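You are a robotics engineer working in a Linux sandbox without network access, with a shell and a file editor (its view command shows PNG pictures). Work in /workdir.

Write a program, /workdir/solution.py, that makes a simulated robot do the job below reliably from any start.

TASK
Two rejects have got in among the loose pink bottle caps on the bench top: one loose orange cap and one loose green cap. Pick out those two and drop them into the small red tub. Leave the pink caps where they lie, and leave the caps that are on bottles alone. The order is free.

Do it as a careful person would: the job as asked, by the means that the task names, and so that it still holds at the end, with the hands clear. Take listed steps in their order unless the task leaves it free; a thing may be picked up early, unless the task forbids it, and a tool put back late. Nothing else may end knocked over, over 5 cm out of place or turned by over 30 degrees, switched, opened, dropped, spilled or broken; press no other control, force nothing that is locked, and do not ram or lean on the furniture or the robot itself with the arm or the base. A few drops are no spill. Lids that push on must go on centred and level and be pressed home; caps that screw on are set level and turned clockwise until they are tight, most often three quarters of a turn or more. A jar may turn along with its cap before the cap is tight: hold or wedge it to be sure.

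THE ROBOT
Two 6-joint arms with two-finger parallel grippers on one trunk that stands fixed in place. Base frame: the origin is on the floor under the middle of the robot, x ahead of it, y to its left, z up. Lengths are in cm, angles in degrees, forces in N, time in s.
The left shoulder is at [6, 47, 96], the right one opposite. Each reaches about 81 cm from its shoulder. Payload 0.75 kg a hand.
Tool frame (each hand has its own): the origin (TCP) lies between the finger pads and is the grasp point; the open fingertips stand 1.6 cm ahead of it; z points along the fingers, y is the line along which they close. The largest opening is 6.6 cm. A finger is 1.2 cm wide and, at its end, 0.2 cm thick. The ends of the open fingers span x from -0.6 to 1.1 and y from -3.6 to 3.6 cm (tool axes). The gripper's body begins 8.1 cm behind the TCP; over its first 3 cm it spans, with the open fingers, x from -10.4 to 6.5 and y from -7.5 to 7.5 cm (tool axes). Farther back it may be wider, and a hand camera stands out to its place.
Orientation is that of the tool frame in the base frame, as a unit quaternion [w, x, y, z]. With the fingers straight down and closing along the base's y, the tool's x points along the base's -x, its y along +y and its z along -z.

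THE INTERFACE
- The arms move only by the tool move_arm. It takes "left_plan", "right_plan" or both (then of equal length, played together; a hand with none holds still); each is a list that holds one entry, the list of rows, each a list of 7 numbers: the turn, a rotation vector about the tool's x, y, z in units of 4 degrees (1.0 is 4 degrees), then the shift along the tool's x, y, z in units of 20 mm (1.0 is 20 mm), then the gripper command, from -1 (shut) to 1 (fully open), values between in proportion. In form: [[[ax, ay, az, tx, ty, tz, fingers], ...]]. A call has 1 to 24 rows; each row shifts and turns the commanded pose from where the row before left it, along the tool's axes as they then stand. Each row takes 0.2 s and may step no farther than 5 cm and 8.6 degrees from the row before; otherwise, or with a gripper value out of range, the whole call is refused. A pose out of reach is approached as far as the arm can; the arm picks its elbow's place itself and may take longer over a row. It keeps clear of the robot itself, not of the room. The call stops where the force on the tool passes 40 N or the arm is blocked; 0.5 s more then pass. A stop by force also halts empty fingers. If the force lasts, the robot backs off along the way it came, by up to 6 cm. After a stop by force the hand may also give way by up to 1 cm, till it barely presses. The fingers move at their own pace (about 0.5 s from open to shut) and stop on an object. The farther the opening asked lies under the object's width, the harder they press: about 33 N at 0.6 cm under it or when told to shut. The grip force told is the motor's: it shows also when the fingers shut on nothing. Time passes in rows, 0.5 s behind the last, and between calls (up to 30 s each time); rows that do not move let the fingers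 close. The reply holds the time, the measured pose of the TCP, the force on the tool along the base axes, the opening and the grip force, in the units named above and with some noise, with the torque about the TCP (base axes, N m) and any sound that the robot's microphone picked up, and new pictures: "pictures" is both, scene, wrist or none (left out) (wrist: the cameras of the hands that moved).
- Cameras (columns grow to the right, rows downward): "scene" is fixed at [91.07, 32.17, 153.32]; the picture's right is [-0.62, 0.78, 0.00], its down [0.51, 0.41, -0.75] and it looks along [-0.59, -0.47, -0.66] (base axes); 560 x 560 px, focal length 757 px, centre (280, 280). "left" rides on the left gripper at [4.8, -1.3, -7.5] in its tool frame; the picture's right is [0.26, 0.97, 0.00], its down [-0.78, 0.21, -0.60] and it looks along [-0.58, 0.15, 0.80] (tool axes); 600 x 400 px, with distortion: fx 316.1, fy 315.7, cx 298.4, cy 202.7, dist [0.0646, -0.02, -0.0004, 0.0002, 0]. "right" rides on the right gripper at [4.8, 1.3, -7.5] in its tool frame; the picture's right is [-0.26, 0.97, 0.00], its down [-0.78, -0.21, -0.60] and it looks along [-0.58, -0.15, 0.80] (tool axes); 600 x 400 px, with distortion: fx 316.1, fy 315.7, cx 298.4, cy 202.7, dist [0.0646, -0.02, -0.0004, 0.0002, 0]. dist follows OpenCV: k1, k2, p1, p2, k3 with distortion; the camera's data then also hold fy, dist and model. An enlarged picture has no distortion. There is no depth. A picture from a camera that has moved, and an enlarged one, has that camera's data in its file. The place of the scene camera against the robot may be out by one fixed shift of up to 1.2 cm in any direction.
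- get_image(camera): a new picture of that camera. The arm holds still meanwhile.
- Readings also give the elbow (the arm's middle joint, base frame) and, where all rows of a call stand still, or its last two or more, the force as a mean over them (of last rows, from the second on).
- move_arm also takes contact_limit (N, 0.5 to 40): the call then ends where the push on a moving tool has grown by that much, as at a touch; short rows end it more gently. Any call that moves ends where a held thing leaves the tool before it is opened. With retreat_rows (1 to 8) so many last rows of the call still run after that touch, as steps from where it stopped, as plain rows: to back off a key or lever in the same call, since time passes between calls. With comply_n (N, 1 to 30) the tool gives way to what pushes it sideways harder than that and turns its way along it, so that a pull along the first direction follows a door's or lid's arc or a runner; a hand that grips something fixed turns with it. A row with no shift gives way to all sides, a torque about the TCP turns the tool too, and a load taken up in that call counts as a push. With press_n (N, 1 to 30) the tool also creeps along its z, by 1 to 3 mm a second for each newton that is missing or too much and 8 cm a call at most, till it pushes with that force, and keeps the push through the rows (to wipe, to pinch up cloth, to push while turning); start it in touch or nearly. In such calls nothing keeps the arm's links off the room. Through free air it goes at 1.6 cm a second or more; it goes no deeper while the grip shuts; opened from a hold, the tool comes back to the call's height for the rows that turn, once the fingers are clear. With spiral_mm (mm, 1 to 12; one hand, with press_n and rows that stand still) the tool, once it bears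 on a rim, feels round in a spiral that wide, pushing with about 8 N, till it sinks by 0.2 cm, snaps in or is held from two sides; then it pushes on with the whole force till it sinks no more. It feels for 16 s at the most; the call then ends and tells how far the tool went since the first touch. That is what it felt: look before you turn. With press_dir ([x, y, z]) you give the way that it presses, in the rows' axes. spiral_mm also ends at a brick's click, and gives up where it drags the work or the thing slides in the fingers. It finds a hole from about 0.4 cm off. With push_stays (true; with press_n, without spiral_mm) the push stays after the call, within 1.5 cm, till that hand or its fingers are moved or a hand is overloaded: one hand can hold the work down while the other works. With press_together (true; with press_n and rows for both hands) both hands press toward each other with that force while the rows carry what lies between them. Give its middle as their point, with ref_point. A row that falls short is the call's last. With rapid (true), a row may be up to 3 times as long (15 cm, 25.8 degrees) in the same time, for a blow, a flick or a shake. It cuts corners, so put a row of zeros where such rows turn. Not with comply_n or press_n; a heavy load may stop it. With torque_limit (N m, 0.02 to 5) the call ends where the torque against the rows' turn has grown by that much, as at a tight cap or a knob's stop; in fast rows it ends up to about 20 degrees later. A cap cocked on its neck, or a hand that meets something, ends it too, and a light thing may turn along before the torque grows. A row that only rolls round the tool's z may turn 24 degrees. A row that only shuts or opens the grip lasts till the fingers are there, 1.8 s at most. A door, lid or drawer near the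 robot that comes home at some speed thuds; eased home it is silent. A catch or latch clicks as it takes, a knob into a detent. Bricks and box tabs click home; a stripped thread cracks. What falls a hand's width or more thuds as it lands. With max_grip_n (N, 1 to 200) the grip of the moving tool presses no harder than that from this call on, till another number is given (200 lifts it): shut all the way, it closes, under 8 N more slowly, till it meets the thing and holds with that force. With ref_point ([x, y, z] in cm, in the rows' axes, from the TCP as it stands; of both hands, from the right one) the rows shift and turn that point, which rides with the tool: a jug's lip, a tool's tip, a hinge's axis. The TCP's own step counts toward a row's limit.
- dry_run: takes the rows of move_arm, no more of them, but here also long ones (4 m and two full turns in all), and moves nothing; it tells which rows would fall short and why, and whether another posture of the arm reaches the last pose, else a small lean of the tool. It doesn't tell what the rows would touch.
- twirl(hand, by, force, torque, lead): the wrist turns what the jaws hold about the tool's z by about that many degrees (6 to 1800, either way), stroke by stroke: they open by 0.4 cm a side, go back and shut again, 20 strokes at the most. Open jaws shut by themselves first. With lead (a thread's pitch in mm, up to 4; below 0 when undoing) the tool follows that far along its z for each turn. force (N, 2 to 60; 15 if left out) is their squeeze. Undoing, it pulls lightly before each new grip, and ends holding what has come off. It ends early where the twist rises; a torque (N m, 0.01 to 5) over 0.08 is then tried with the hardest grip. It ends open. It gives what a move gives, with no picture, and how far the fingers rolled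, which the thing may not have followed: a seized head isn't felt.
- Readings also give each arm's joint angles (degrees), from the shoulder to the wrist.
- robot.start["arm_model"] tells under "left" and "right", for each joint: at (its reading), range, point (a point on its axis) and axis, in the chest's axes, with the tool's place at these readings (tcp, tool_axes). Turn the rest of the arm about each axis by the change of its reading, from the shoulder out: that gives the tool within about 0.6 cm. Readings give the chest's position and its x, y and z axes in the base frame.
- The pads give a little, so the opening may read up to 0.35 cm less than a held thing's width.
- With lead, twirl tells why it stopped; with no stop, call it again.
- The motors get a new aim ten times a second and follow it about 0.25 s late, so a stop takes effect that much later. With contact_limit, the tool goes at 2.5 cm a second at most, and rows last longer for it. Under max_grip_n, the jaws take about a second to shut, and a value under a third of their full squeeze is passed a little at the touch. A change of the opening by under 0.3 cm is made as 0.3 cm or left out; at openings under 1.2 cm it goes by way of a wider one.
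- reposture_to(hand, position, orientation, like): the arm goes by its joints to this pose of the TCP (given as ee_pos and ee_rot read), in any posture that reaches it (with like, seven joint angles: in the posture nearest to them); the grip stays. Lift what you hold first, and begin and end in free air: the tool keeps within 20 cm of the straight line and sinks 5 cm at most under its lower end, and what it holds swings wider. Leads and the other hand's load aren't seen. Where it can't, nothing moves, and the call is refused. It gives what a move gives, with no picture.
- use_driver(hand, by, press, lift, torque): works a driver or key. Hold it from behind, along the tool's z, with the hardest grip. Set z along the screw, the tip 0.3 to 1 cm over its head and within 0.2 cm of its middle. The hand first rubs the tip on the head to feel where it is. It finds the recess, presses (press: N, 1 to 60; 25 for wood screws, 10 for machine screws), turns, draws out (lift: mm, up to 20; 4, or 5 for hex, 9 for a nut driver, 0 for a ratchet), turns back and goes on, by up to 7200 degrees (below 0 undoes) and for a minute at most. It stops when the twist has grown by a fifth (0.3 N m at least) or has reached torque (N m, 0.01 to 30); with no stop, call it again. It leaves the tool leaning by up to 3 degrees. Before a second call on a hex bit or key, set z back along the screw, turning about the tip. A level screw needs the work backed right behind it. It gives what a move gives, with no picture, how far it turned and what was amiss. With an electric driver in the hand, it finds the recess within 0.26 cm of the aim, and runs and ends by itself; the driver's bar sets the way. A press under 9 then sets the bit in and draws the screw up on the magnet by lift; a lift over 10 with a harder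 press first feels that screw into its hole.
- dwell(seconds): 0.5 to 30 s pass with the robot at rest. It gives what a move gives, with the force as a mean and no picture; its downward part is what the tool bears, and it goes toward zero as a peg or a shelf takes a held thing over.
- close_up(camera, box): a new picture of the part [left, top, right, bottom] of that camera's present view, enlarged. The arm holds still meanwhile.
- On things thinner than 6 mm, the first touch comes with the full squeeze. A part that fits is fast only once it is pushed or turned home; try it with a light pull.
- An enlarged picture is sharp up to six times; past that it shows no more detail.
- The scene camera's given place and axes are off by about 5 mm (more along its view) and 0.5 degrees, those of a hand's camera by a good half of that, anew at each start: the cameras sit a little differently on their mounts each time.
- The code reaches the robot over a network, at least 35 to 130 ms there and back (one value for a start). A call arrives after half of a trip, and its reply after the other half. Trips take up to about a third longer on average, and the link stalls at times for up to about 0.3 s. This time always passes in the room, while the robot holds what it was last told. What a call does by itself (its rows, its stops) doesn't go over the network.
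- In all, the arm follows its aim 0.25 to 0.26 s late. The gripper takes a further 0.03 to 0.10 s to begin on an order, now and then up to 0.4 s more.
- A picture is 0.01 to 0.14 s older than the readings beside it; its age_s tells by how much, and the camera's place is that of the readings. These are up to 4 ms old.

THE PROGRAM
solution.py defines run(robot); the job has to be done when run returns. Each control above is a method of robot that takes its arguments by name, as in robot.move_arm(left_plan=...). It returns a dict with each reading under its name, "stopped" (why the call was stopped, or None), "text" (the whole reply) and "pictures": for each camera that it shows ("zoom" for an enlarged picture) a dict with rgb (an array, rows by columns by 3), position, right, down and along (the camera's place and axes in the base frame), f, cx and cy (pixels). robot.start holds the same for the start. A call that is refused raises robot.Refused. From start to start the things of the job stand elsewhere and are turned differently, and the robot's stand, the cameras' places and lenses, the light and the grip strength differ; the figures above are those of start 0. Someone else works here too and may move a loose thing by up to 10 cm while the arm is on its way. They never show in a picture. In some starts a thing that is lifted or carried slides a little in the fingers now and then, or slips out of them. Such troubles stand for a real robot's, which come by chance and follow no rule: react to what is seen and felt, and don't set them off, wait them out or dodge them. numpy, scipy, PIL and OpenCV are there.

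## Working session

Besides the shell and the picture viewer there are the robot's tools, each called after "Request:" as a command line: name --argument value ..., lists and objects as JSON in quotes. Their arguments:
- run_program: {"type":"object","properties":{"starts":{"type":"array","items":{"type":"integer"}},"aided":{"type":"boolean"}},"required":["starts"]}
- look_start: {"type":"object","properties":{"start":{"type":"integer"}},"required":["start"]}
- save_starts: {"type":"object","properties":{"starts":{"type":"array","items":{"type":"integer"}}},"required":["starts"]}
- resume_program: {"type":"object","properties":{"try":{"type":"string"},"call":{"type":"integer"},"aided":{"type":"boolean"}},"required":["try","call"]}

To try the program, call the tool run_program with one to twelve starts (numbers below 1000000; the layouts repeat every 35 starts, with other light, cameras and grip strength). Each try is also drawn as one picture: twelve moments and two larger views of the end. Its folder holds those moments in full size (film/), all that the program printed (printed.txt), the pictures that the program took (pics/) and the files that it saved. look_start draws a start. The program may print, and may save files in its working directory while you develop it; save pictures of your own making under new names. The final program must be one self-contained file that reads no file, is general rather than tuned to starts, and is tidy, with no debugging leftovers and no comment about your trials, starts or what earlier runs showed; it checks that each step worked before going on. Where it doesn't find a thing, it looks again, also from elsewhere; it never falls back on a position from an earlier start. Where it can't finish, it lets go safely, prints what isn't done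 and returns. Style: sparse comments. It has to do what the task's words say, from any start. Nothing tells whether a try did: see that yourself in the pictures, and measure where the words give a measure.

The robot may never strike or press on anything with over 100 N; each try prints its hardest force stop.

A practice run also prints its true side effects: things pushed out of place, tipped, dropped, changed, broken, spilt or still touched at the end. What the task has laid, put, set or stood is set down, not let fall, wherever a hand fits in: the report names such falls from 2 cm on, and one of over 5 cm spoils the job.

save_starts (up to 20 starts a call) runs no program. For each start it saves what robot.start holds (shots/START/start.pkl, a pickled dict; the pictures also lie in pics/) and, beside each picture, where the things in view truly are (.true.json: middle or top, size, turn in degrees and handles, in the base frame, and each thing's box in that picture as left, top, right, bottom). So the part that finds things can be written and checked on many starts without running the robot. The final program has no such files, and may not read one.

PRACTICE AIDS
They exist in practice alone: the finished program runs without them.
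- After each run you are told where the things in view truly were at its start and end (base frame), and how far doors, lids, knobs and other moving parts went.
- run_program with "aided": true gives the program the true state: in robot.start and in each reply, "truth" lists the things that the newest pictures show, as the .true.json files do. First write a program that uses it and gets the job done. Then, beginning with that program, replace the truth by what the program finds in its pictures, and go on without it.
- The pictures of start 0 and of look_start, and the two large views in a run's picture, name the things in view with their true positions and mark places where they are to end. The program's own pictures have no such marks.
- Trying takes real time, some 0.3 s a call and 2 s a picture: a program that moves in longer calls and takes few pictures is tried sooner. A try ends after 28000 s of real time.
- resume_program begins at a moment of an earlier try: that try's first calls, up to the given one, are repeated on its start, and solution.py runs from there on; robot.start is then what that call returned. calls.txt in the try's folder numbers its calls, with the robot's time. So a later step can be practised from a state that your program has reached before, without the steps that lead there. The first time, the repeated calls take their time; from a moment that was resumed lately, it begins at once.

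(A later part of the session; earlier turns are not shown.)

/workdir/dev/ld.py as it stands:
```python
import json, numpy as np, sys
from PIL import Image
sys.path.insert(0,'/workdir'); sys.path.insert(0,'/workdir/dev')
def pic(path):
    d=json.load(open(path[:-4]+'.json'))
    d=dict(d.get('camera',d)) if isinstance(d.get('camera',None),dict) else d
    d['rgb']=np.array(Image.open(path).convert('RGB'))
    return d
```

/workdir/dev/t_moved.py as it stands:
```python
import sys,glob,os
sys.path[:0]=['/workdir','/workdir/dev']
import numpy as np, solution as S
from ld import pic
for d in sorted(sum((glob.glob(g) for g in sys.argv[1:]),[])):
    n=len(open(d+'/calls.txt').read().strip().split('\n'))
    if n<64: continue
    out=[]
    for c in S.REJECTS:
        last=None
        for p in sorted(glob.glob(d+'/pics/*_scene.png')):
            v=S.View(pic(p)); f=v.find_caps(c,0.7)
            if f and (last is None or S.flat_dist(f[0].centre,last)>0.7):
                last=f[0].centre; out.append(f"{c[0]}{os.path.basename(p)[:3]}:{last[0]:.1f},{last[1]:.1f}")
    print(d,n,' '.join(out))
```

Request:
run_program --starts '[64,65,66,67,68,69,92,93,101,102,127,128]'

```text
start 64: the program ran to its end; ended at 90 s after 60 calls; force stops 0; side effects: none; picture: runs/018_start64/film.png
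truly, at the start (base frame, cm): spare cap middle [49.7, 6.1, 88.8], turned -82.0 degrees; cup middle [50.7, -6.8, 91.0], turned 93.0 degrees; spare cap middle [62.9, -17.0, 88.8], turned -151.0 degrees; spare cap middle [51.0, -33.0, 88.8], turned -90.0 degrees; spare cap middle [51.0, 13.0, 88.8], turned -90.0 degrees; spare cap middle [62.0, -27.0, 88.8], turned -90.0 degrees; spare cap middle [61.0, 15.0, 88.8], turned -90.0 degrees; spare cap middle [61.0, 4.0, 88.8], turned -90.0 degrees
truly, at the end (base frame, cm): spare cap middle [52.0, -9.4, 89.2], turned -178.0 degrees; cup middle [50.7, -6.8, 91.0], turned 93.0 degrees; spare cap middle [51.0, -7.0, 90.2], turned -176.0 degrees; spare cap middle [51.0, -33.0, 88.8], turned -90.0 degrees; spare cap middle [51.0, 13.0, 88.8], turned -90.0 degrees; spare cap middle [62.0, -27.0, 88.8], turned -90.0 degrees

start 65: the program ran to its end; ended at 81 s after 58 calls; force stops 0; side effects: none; picture: runs/018_start65/film.png
truly, at the start (base frame, cm): spare cap middle [49.4, 13.3, 88.8], turned -82.0 degrees; cup middle [58.9, 1.5, 91.0], turned 20.0 degrees; spare cap middle [58.5, -16.3, 88.8], turned -42.0 degrees; spare cap middle [56.0, -23.0, 88.8], turned -90.0 degrees; spare cap middle [56.0, 23.0, 88.8], turned -90.0 degrees
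truly, at the end (base frame, cm): spare cap middle [60.1, -1.1, 89.2], turned 64.0 degrees; cup middle [58.9, 1.5, 91.0], turned 20.0 degrees; spare cap middle [62.1, 2.7, 90.4], turned -4.0 degrees; spare cap middle [56.0, -23.0, 88.8], turned -90.0 degrees; spare cap middle [56.0, 23.0, 88.8], turned -90.0 degrees; spare cap middle [66.0, 25.0, 88.8], turned -90.0 degrees

start 66: the program ran to its end; ended at 86 s after 58 calls; force stops 0; side effects: none; picture: runs/018_start66/film.png
truly, at the start (base frame, cm): spare cap middle [55.1, 20.7, 88.8], turned -173.0 degrees; cup middle [59.9, -7.7, 91.0], turned 106.0 degrees; spare cap middle [62.4, -21.9, 88.8], turned 165.0 degrees
truly, at the end (base frame, cm): spare cap middle [61.8, -9.7, 89.2], turned -76.0 degrees; cup middle [59.9, -7.7, 91.0], turned 106.0 degrees; spare cap middle [59.3, -6.0, 89.2], turned 13.0 degrees; spare cap middle [61.0, -28.0, 88.8], turned -90.0 degrees; spare cap middle [61.0, 18.0, 88.8], turned -90.0 degrees

start 67: the program ran to its end; ended at 96 s after 63 calls; force stops 0; side effects: none; picture: runs/018_start67/film.png
truly, at the start (base frame, cm): spare cap middle [52.0, 16.8, 88.8], turned -63.0 degrees; cup middle [62.6, 3.5, 91.0], turned 95.0 degrees; spare cap middle [46.9, -12.7, 88.8], turned -132.0 degrees; spare cap middle [51.0, -23.0, 88.8], turned -90.0 degrees; spare cap middle [62.0, -17.0, 88.8], turned -90.0 degrees
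truly, at the end (base frame, cm): spare cap middle [65.6, 0.3, 89.2], turned 161.0 degrees; cup middle [62.6, 3.5, 91.0], turned 95.0 degrees; spare cap middle [63.3, 6.1, 89.2], turned 12.0 degrees; spare cap middle [51.0, 23.0, 88.8], turned -90.0 degrees; spare cap middle [51.0, -23.0, 88.8], turned -90.0 degrees; spare cap middle [61.0, 25.0, 88.8], turned -90.0 degrees; spare cap middle [62.0, -17.0, 88.8], turned -90.0 degrees

start 68: the program ran to its end; ended at 100 s after 69 calls; force stops 0; side effects: none; picture: runs/018_start68/film.png
truly, at the start (base frame, cm): spare cap middle [58.9, 9.8, 88.8], turned 0.0 degrees; cup middle [59.3, -0.5, 91.0], turned 10.0 degrees; spare cap middle [58.7, -12.3, 88.8], turned 27.0 degrees; spare cap middle [56.0, -23.0, 88.8], turned -90.0 degrees
truly, at the end (base frame, cm): spare cap middle [60.3, -2.5, 89.2], turned 34.0 degrees; cup middle [59.3, -0.5, 91.0], turned 10.0 degrees; spare cap middle [62.0, 0.9, 90.0], turned -2.0 degrees; spare cap middle [56.0, 23.0, 88.8], turned -90.0 degrees; spare cap middle [56.0, -23.0, 88.8], turned -90.0 degrees; spare cap middle [66.0, 25.0, 88.8], turned -90.0 degrees

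start 69: the program ran to its end; ended at 83 s after 58 calls; force stops 0; side effects: none; picture: runs/018_start69/film.png
truly, at the start (base frame, cm): spare cap middle [54.6, 14.2, 88.8], turned 148.0 degrees; cup middle [58.8, 0.4, 91.0], turned -145.0 degrees; spare cap middle [56.6, -14.6, 88.8], turned -56.0 degrees; spare cap middle [56.0, -23.0, 88.8], turned -90.0 degrees; spare cap middle [56.0, 23.0, 88.8], turned -90.0 degrees
truly, at the end (base frame, cm): spare cap middle [59.6, 2.0, 89.2], turned 103.0 degrees; cup middle [58.8, 0.4, 91.0], turned -145.0 degrees; spare cap middle [60.1, -1.5, 90.0], turned -28.0 degrees; spare cap middle [56.0, -23.0, 88.8], turned -90.0 degrees; spare cap middle [66.0, 25.0, 88.8], turned -90.0 degrees

start 92: the program ran to its end; ended at 87 s after 58 calls; force stops 0; side effects: none; picture: runs/018_start92/film.png
truly, at the start (base frame, cm): spare cap middle [45.2, 5.6, 88.8], turned -152.0 degrees; cup middle [57.0, -13.3, 91.0], turned -160.0 degrees; spare cap middle [48.2, -25.5, 88.8], turned 136.0 degrees; spare cap middle [51.0, -33.0, 88.8], turned -90.0 degrees; spare cap middle [51.0, 13.0, 88.8], turned -90.0 degrees; spare cap middle [62.0, -27.0, 88.8], turned -90.0 degrees; spare cap middle [61.0, 4.0, 88.8], turned -90.0 degrees; spare cap middle [61.0, 15.0, 88.8], turned -90.0 degrees
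truly, at the end (base frame, cm): spare cap middle [55.5, -14.5, 89.2], turned 165.0 degrees; cup middle [57.0, -13.3, 91.0], turned -160.0 degrees; spare cap middle [57.7, -14.2, 90.2], turned 173.0 degrees; spare cap middle [51.0, -33.0, 88.8], turned -90.0 degrees; spare cap middle [51.0, 13.0, 88.8], turned -90.0 degrees; spare cap middle [62.0, -27.0, 88.8], turned -90.0 degrees

start 93: the program ran to its end; ended at 90 s after 58 calls; force stops 0; side effects: none; picture: runs/018_start93/film.png
truly, at the start (base frame, cm): spare cap middle [44.4, 7.2, 88.8], turned -45.0 degrees; cup middle [59.7, -9.9, 91.0], turned -142.0 degrees; spare cap middle [53.9, -25.1, 88.8], turned 150.0 degrees; spare cap middle [51.0, -33.0, 88.8], turned -90.0 degrees; pill bottle middle [75.0, 46.0, 92.9], turned -40.0 degrees; spare cap middle [62.0, -27.0, 88.8], turned -90.0 degrees; bottle cap middle [75.0, 64.0, 97.3], turned 155.0 degrees; spare cap middle [51.0, 13.0, 88.8], turned -90.0 degrees; pill bottle middle [75.0, 64.0, 92.9], turned 155.0 degrees; spare cap middle [61.0, 15.0, 88.8], turned -90.0 degrees
truly, at the end (base frame, cm): spare cap middle [58.7, -10.8, 89.2], turned -54.0 degrees; cup middle [59.7, -9.9, 91.0], turned -142.0 degrees; spare cap middle [62.1, -8.0, 89.2], turned 95.0 degrees; spare cap middle [51.0, -33.0, 88.8], turned -90.0 degrees; spare cap middle [51.0, 13.0, 88.8], turned -90.0 degrees; spare cap middle [62.0, -27.0, 88.8], turned -90.0 degrees; spare cap middle [61.0, 15.0, 88.8], turned -90.0 degrees

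start 101: the program ran to its end; ended at 84 s after 57 calls; force stops 0; side effects: none; picture: runs/018_start101/film.png
truly, at the start (base frame, cm): spare cap middle [55.1, 20.7, 88.8], turned -173.0 degrees; cup middle [59.9, -7.7, 91.0], turned 106.0 degrees; spare cap middle [62.4, -21.9, 88.8], turned 165.0 degrees; spare cap middle [61.0, -28.0, 88.8], turned -90.0 degrees
truly, at the end (base frame, cm): spare cap middle [62.5, -9.3, 89.2], turned -107.0 degrees; cup middle [59.9, -7.7, 91.0], turned 106.0 degrees; spare cap middle [60.5, -8.5, 90.2], turned 127.0 degrees; spare cap middle [61.0, -28.0, 88.8], turned -90.0 degrees

start 102: the program ran to its end; ended at 87 s after 58 calls; force stops 0; side effects: none; picture: runs/018_start102/film.png
truly, at the start (base frame, cm): spare cap middle [52.0, 16.8, 88.8], turned -63.0 degrees; cup middle [62.6, 3.5, 91.0], turned 95.0 degrees; spare cap middle [46.9, -12.7, 88.8], turned -132.0 degrees; spare cap middle [51.0, 23.0, 88.8], turned -90.0 degrees; spare cap middle [51.0, -23.0, 88.8], turned -90.0 degrees; spare cap middle [61.0, 14.0, 88.8], turned -90.0 degrees
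truly, at the end (base frame, cm): spare cap middle [65.0, 1.7, 89.2], turned 109.0 degrees; cup middle [62.6, 3.5, 91.0], turned 95.0 degrees; spare cap middle [60.1, 3.5, 89.2], turned 143.0 degrees; spare cap middle [51.0, 23.0, 88.8], turned -90.0 degrees; spare cap middle [51.0, -23.0, 88.8], turned -90.0 degrees; spare cap middle [61.0, 25.0, 88.8], turned -90.0 degrees; spare cap middle [62.0, -17.0, 88.8], turned -90.0 degrees

start 127: the program ran to its end; ended at 87 s after 58 calls; force stops 0; side effects: none; picture: runs/018_start127/film.png
truly, at the start (base frame, cm): spare cap middle [45.2, 5.6, 88.8], turned -152.0 degrees; cup middle [57.0, -13.3, 91.0], turned -160.0 degrees; spare cap middle [48.2, -25.5, 88.8], turned 136.0 degrees; spare cap middle [51.0, -33.0, 88.8], turned -90.0 degrees; spare cap middle [62.0, -27.0, 88.8], turned -90.0 degrees; pill bottle middle [75.0, 46.0, 92.9], turned -40.0 degrees; bottle cap middle [75.0, 64.0, 97.3], turned 155.0 degrees; spare cap middle [51.0, 13.0, 88.8], turned -90.0 degrees; pill bottle middle [75.0, 64.0, 92.9], turned 155.0 degrees; spare cap middle [61.0, 4.0, 88.8], turned -90.0 degrees
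truly, at the end (base frame, cm): spare cap middle [55.4, -14.4, 89.2], turned 178.0 degrees; cup middle [57.0, -13.3, 91.0], turned -160.0 degrees; spare cap middle [58.2, -12.9, 90.1], turned 97.0 degrees; spare cap middle [51.0, -33.0, 88.8], turned -90.0 degrees; spare cap middle [51.0, 13.0, 88.8], turned -90.0 degrees; spare cap middle [62.0, -27.0, 88.8], turned -90.0 degrees; spare cap middle [61.0, 15.0, 88.8], turned -90.0 degrees

start 128: the program ran to its end; ended at 101 s after 69 calls; force stops 0; side effects: none; picture: runs/018_start128/film.png
truly, at the start (base frame, cm): spare cap middle [44.4, 7.2, 88.8], turned -45.0 degrees; cup middle [59.7, -9.9, 91.0], turned -142.0 degrees; spare cap middle [53.9, -25.1, 88.8], turned 150.0 degrees; spare cap middle [51.0, 13.0, 88.8], turned -90.0 degrees; spare cap middle [51.0, -33.0, 88.8], turned -90.0 degrees; spare cap middle [61.0, 4.0, 88.8], turned -90.0 degrees; spare cap middle [61.0, 15.0, 88.8], turned -90.0 degrees; spare cap middle [62.0, -27.0, 88.8], turned -90.0 degrees
truly, at the end (base frame, cm): spare cap middle [57.9, -10.4, 89.2], turned -45.0 degrees; cup middle [59.7, -9.9, 91.0], turned -142.0 degrees; spare cap middle [58.3, -10.6, 90.8], turned 165.0 degrees; spare cap middle [51.0, -33.0, 88.8], turned -90.0 degrees; spare cap middle [51.0, 13.0, 88.8], turned -90.0 degrees; spare cap middle [62.0, -27.0, 88.8], turned -90.0 degrees
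```

```bash
cd /workdir && cat runs/018_*/printed.txt; for d in 015_start122 018_start67; do ls runs/$d/pics | grep png | tr '\n' ' '; echo; done; sed -n 28,46p runs/015_start122/calls.txt | tr '\n' ';'; echo; python3 dev/t_moved.py 'runs/018_*'; python3 - <<'E'
import cv2,glob,os,numpy as np
rows=[]
for d,lo,hi in (('015_start122',33,53),('018_start67',27,99)):
    ps=[p for p in sorted(glob.glob(f'/workdir/runs/{d}/pics/*.png')) if lo<=int(os.path.basename(p)[:3])<=hi]
    ims=[]
    for p in ps:
        im=cv2.imread(p); s=260/max(im.shape[:2]); im=cv2.resize(im,None,fx=s,fy=s,interpolation=cv2.INTER_AREA)
        c=np.zeros((260,260,3),np.uint8); c[:im.shape[0],:im.shape[1]]=im
        cv2.putText(c,d[9:]+':'+os.path.basename(p)[:-4],(2,14),0,0.5,(0,255,255),1); ims.append(c)
    while len(ims)%7: ims.append(np.zeros((260,260,3),np.uint8))
    rows+=[np.hstack(ims[i:i+7]) for i in range(0,len(ims),7)]
cv2.imwrite('/workdir/dev/b.png',np.vstack(rows))
E
```

```text
000_left.png 000_right.png 000_scene.png 004_scene.png 006_left.png 010_left.png 011_scene.png 013_left.png 015_left.png 018_left.png 021_left.png 022_scene.png 024_scene.png 027_scene.png 033_scene.png 034_scene.png 036_right.png 040_right.png 041_scene.png 043_right.png 047_scene.png 049_right.png 053_right.png 054_scene.png 056_right.png 058_right.png 061_right.png 064_right.png 065_scene.png 067_scene.png 070_scene.png 076_scene.png 077_scene.png 078_scene.png 
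000_left.png 000_right.png 000_scene.png 004_scene.png 006_left.png 010_left.png 011_scene.png 013_left.png 015_left.png 018_left.png 021_left.png 022_scene.png 024_scene.png 027_scene.png 033_scene.png 035_left.png 038_scene.png 040_right.png 044_right.png 045_scene.png 047_right.png 049_right.png 052_right.png 055_right.png 057_scene.png 059_scene.png 061_scene.png 064_scene.png 070_scene.png 071_scene.png 072_scene.png 
28 45.1 s move_arm;29 45.2 s get_image;30 45.8 s get_image;31 50.0 s move_arm;32 50.1 s get_image;33 54.7 s move_arm;34 56.2 s move_arm;35 56.3 s get_image;36 56.5 s get_image;37 59.3 s move_arm;38 59.4 s get_image;39 61.5 s move_arm;40 65.0 s move_arm;41 65.1 s get_image;42 69.3 s move_arm;43 69.4 s get_image;44 74.1 s move_arm;45 75.3 s move_arm;46 75.5 s get_image;
runs/018_start128 69 o000:43.2,7.8 o017:47.9,1.2 g000:52.8,-24.6 g070:54.6,-11.6
runs/018_start68 69 o000:58.4,7.7 o024:47.3,-8.7 g000:58.1,-14.4 g047:54.1,-17.8 g070:44.6,-12.2
```

View /workdir/dev/b.png

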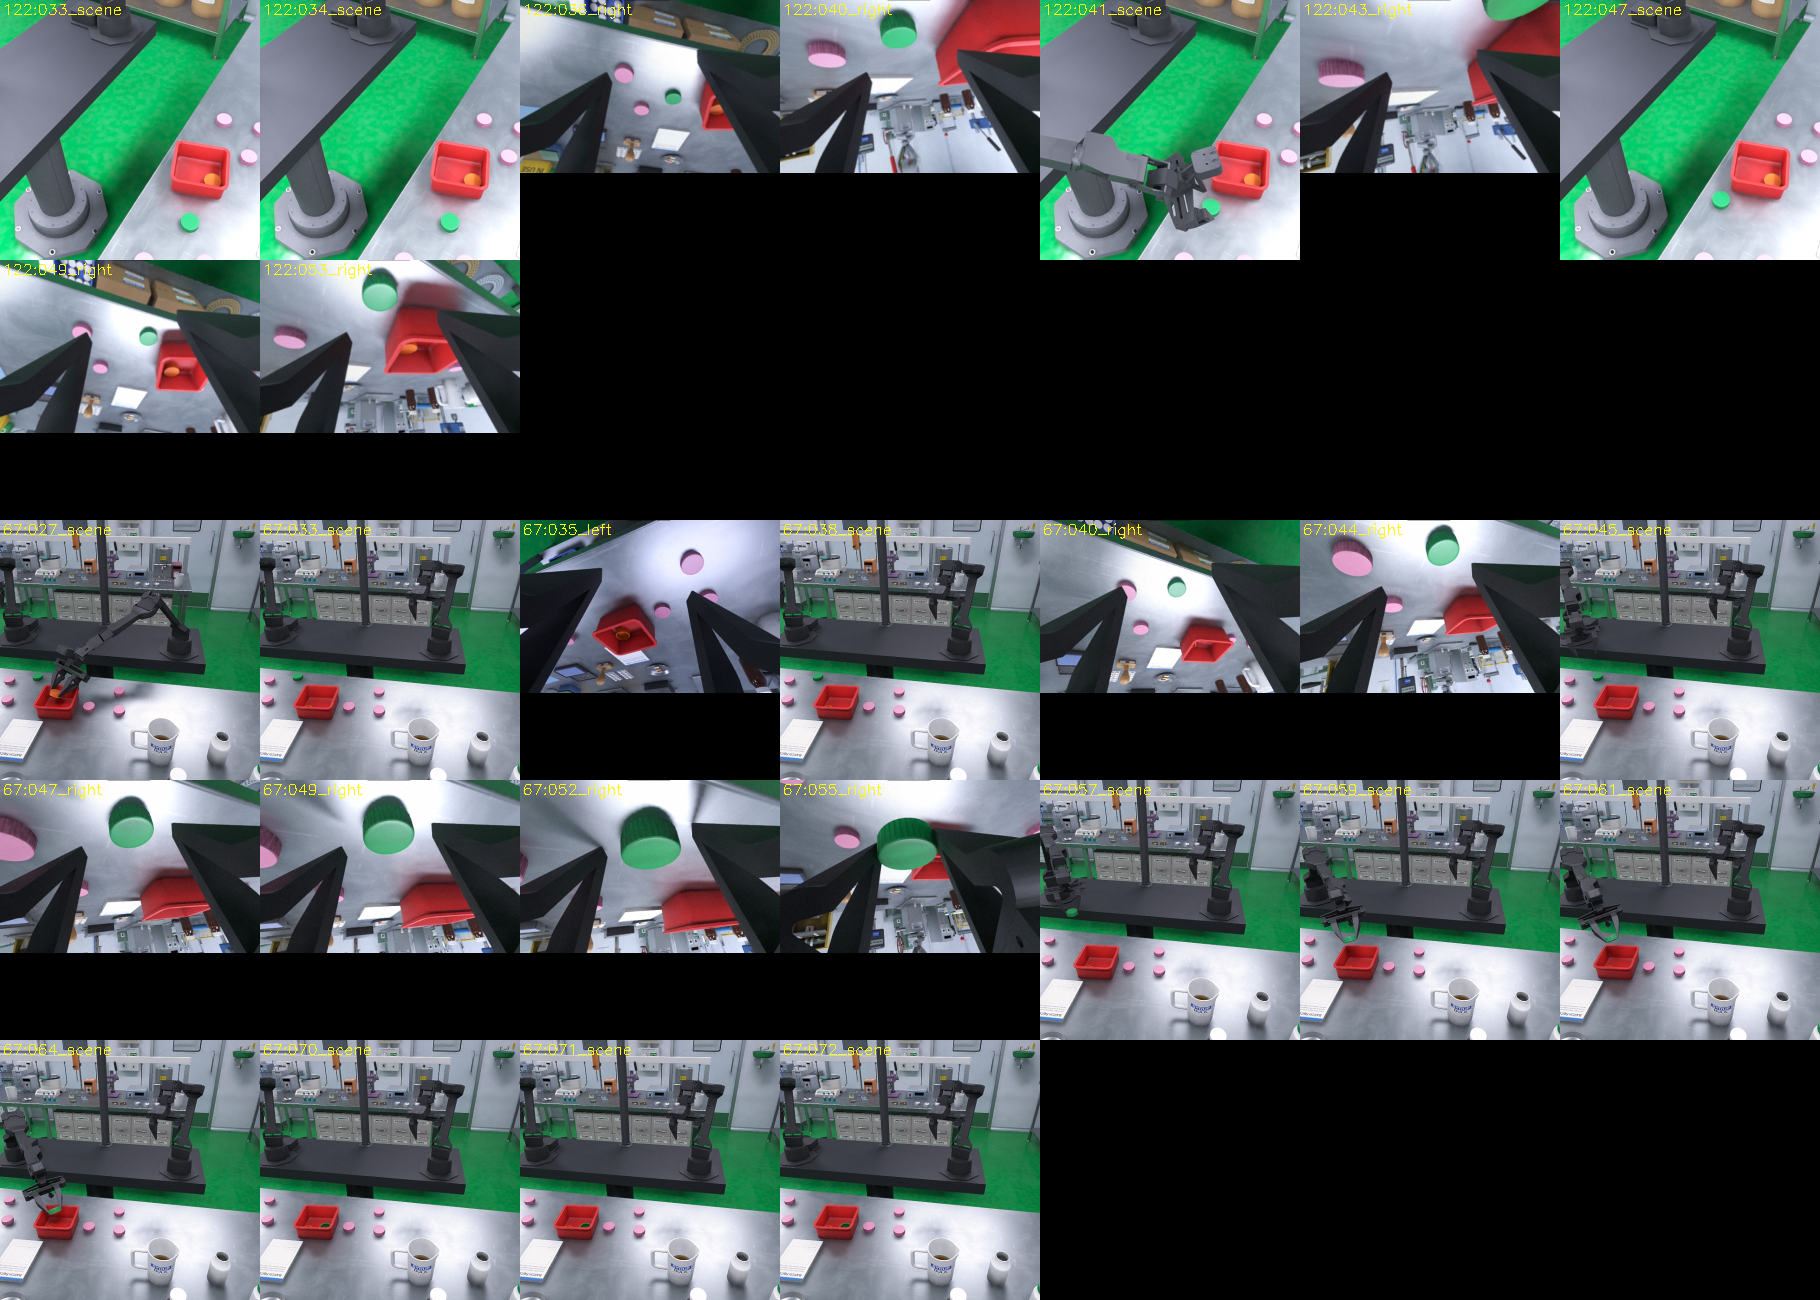

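```bash
cd /workdir && for d in runs/01[5-8]_*; do cmp -s solution.py $d/solution.py || echo differs $d; done; grep -n "#\|open(\|truth\|print(" solution.py; cat runs/01[5-8]_*/printed.txt | wc -c
```

```text
867:            print(f"Not done: the {colour} cap was not seen in the red tub.")
0
```

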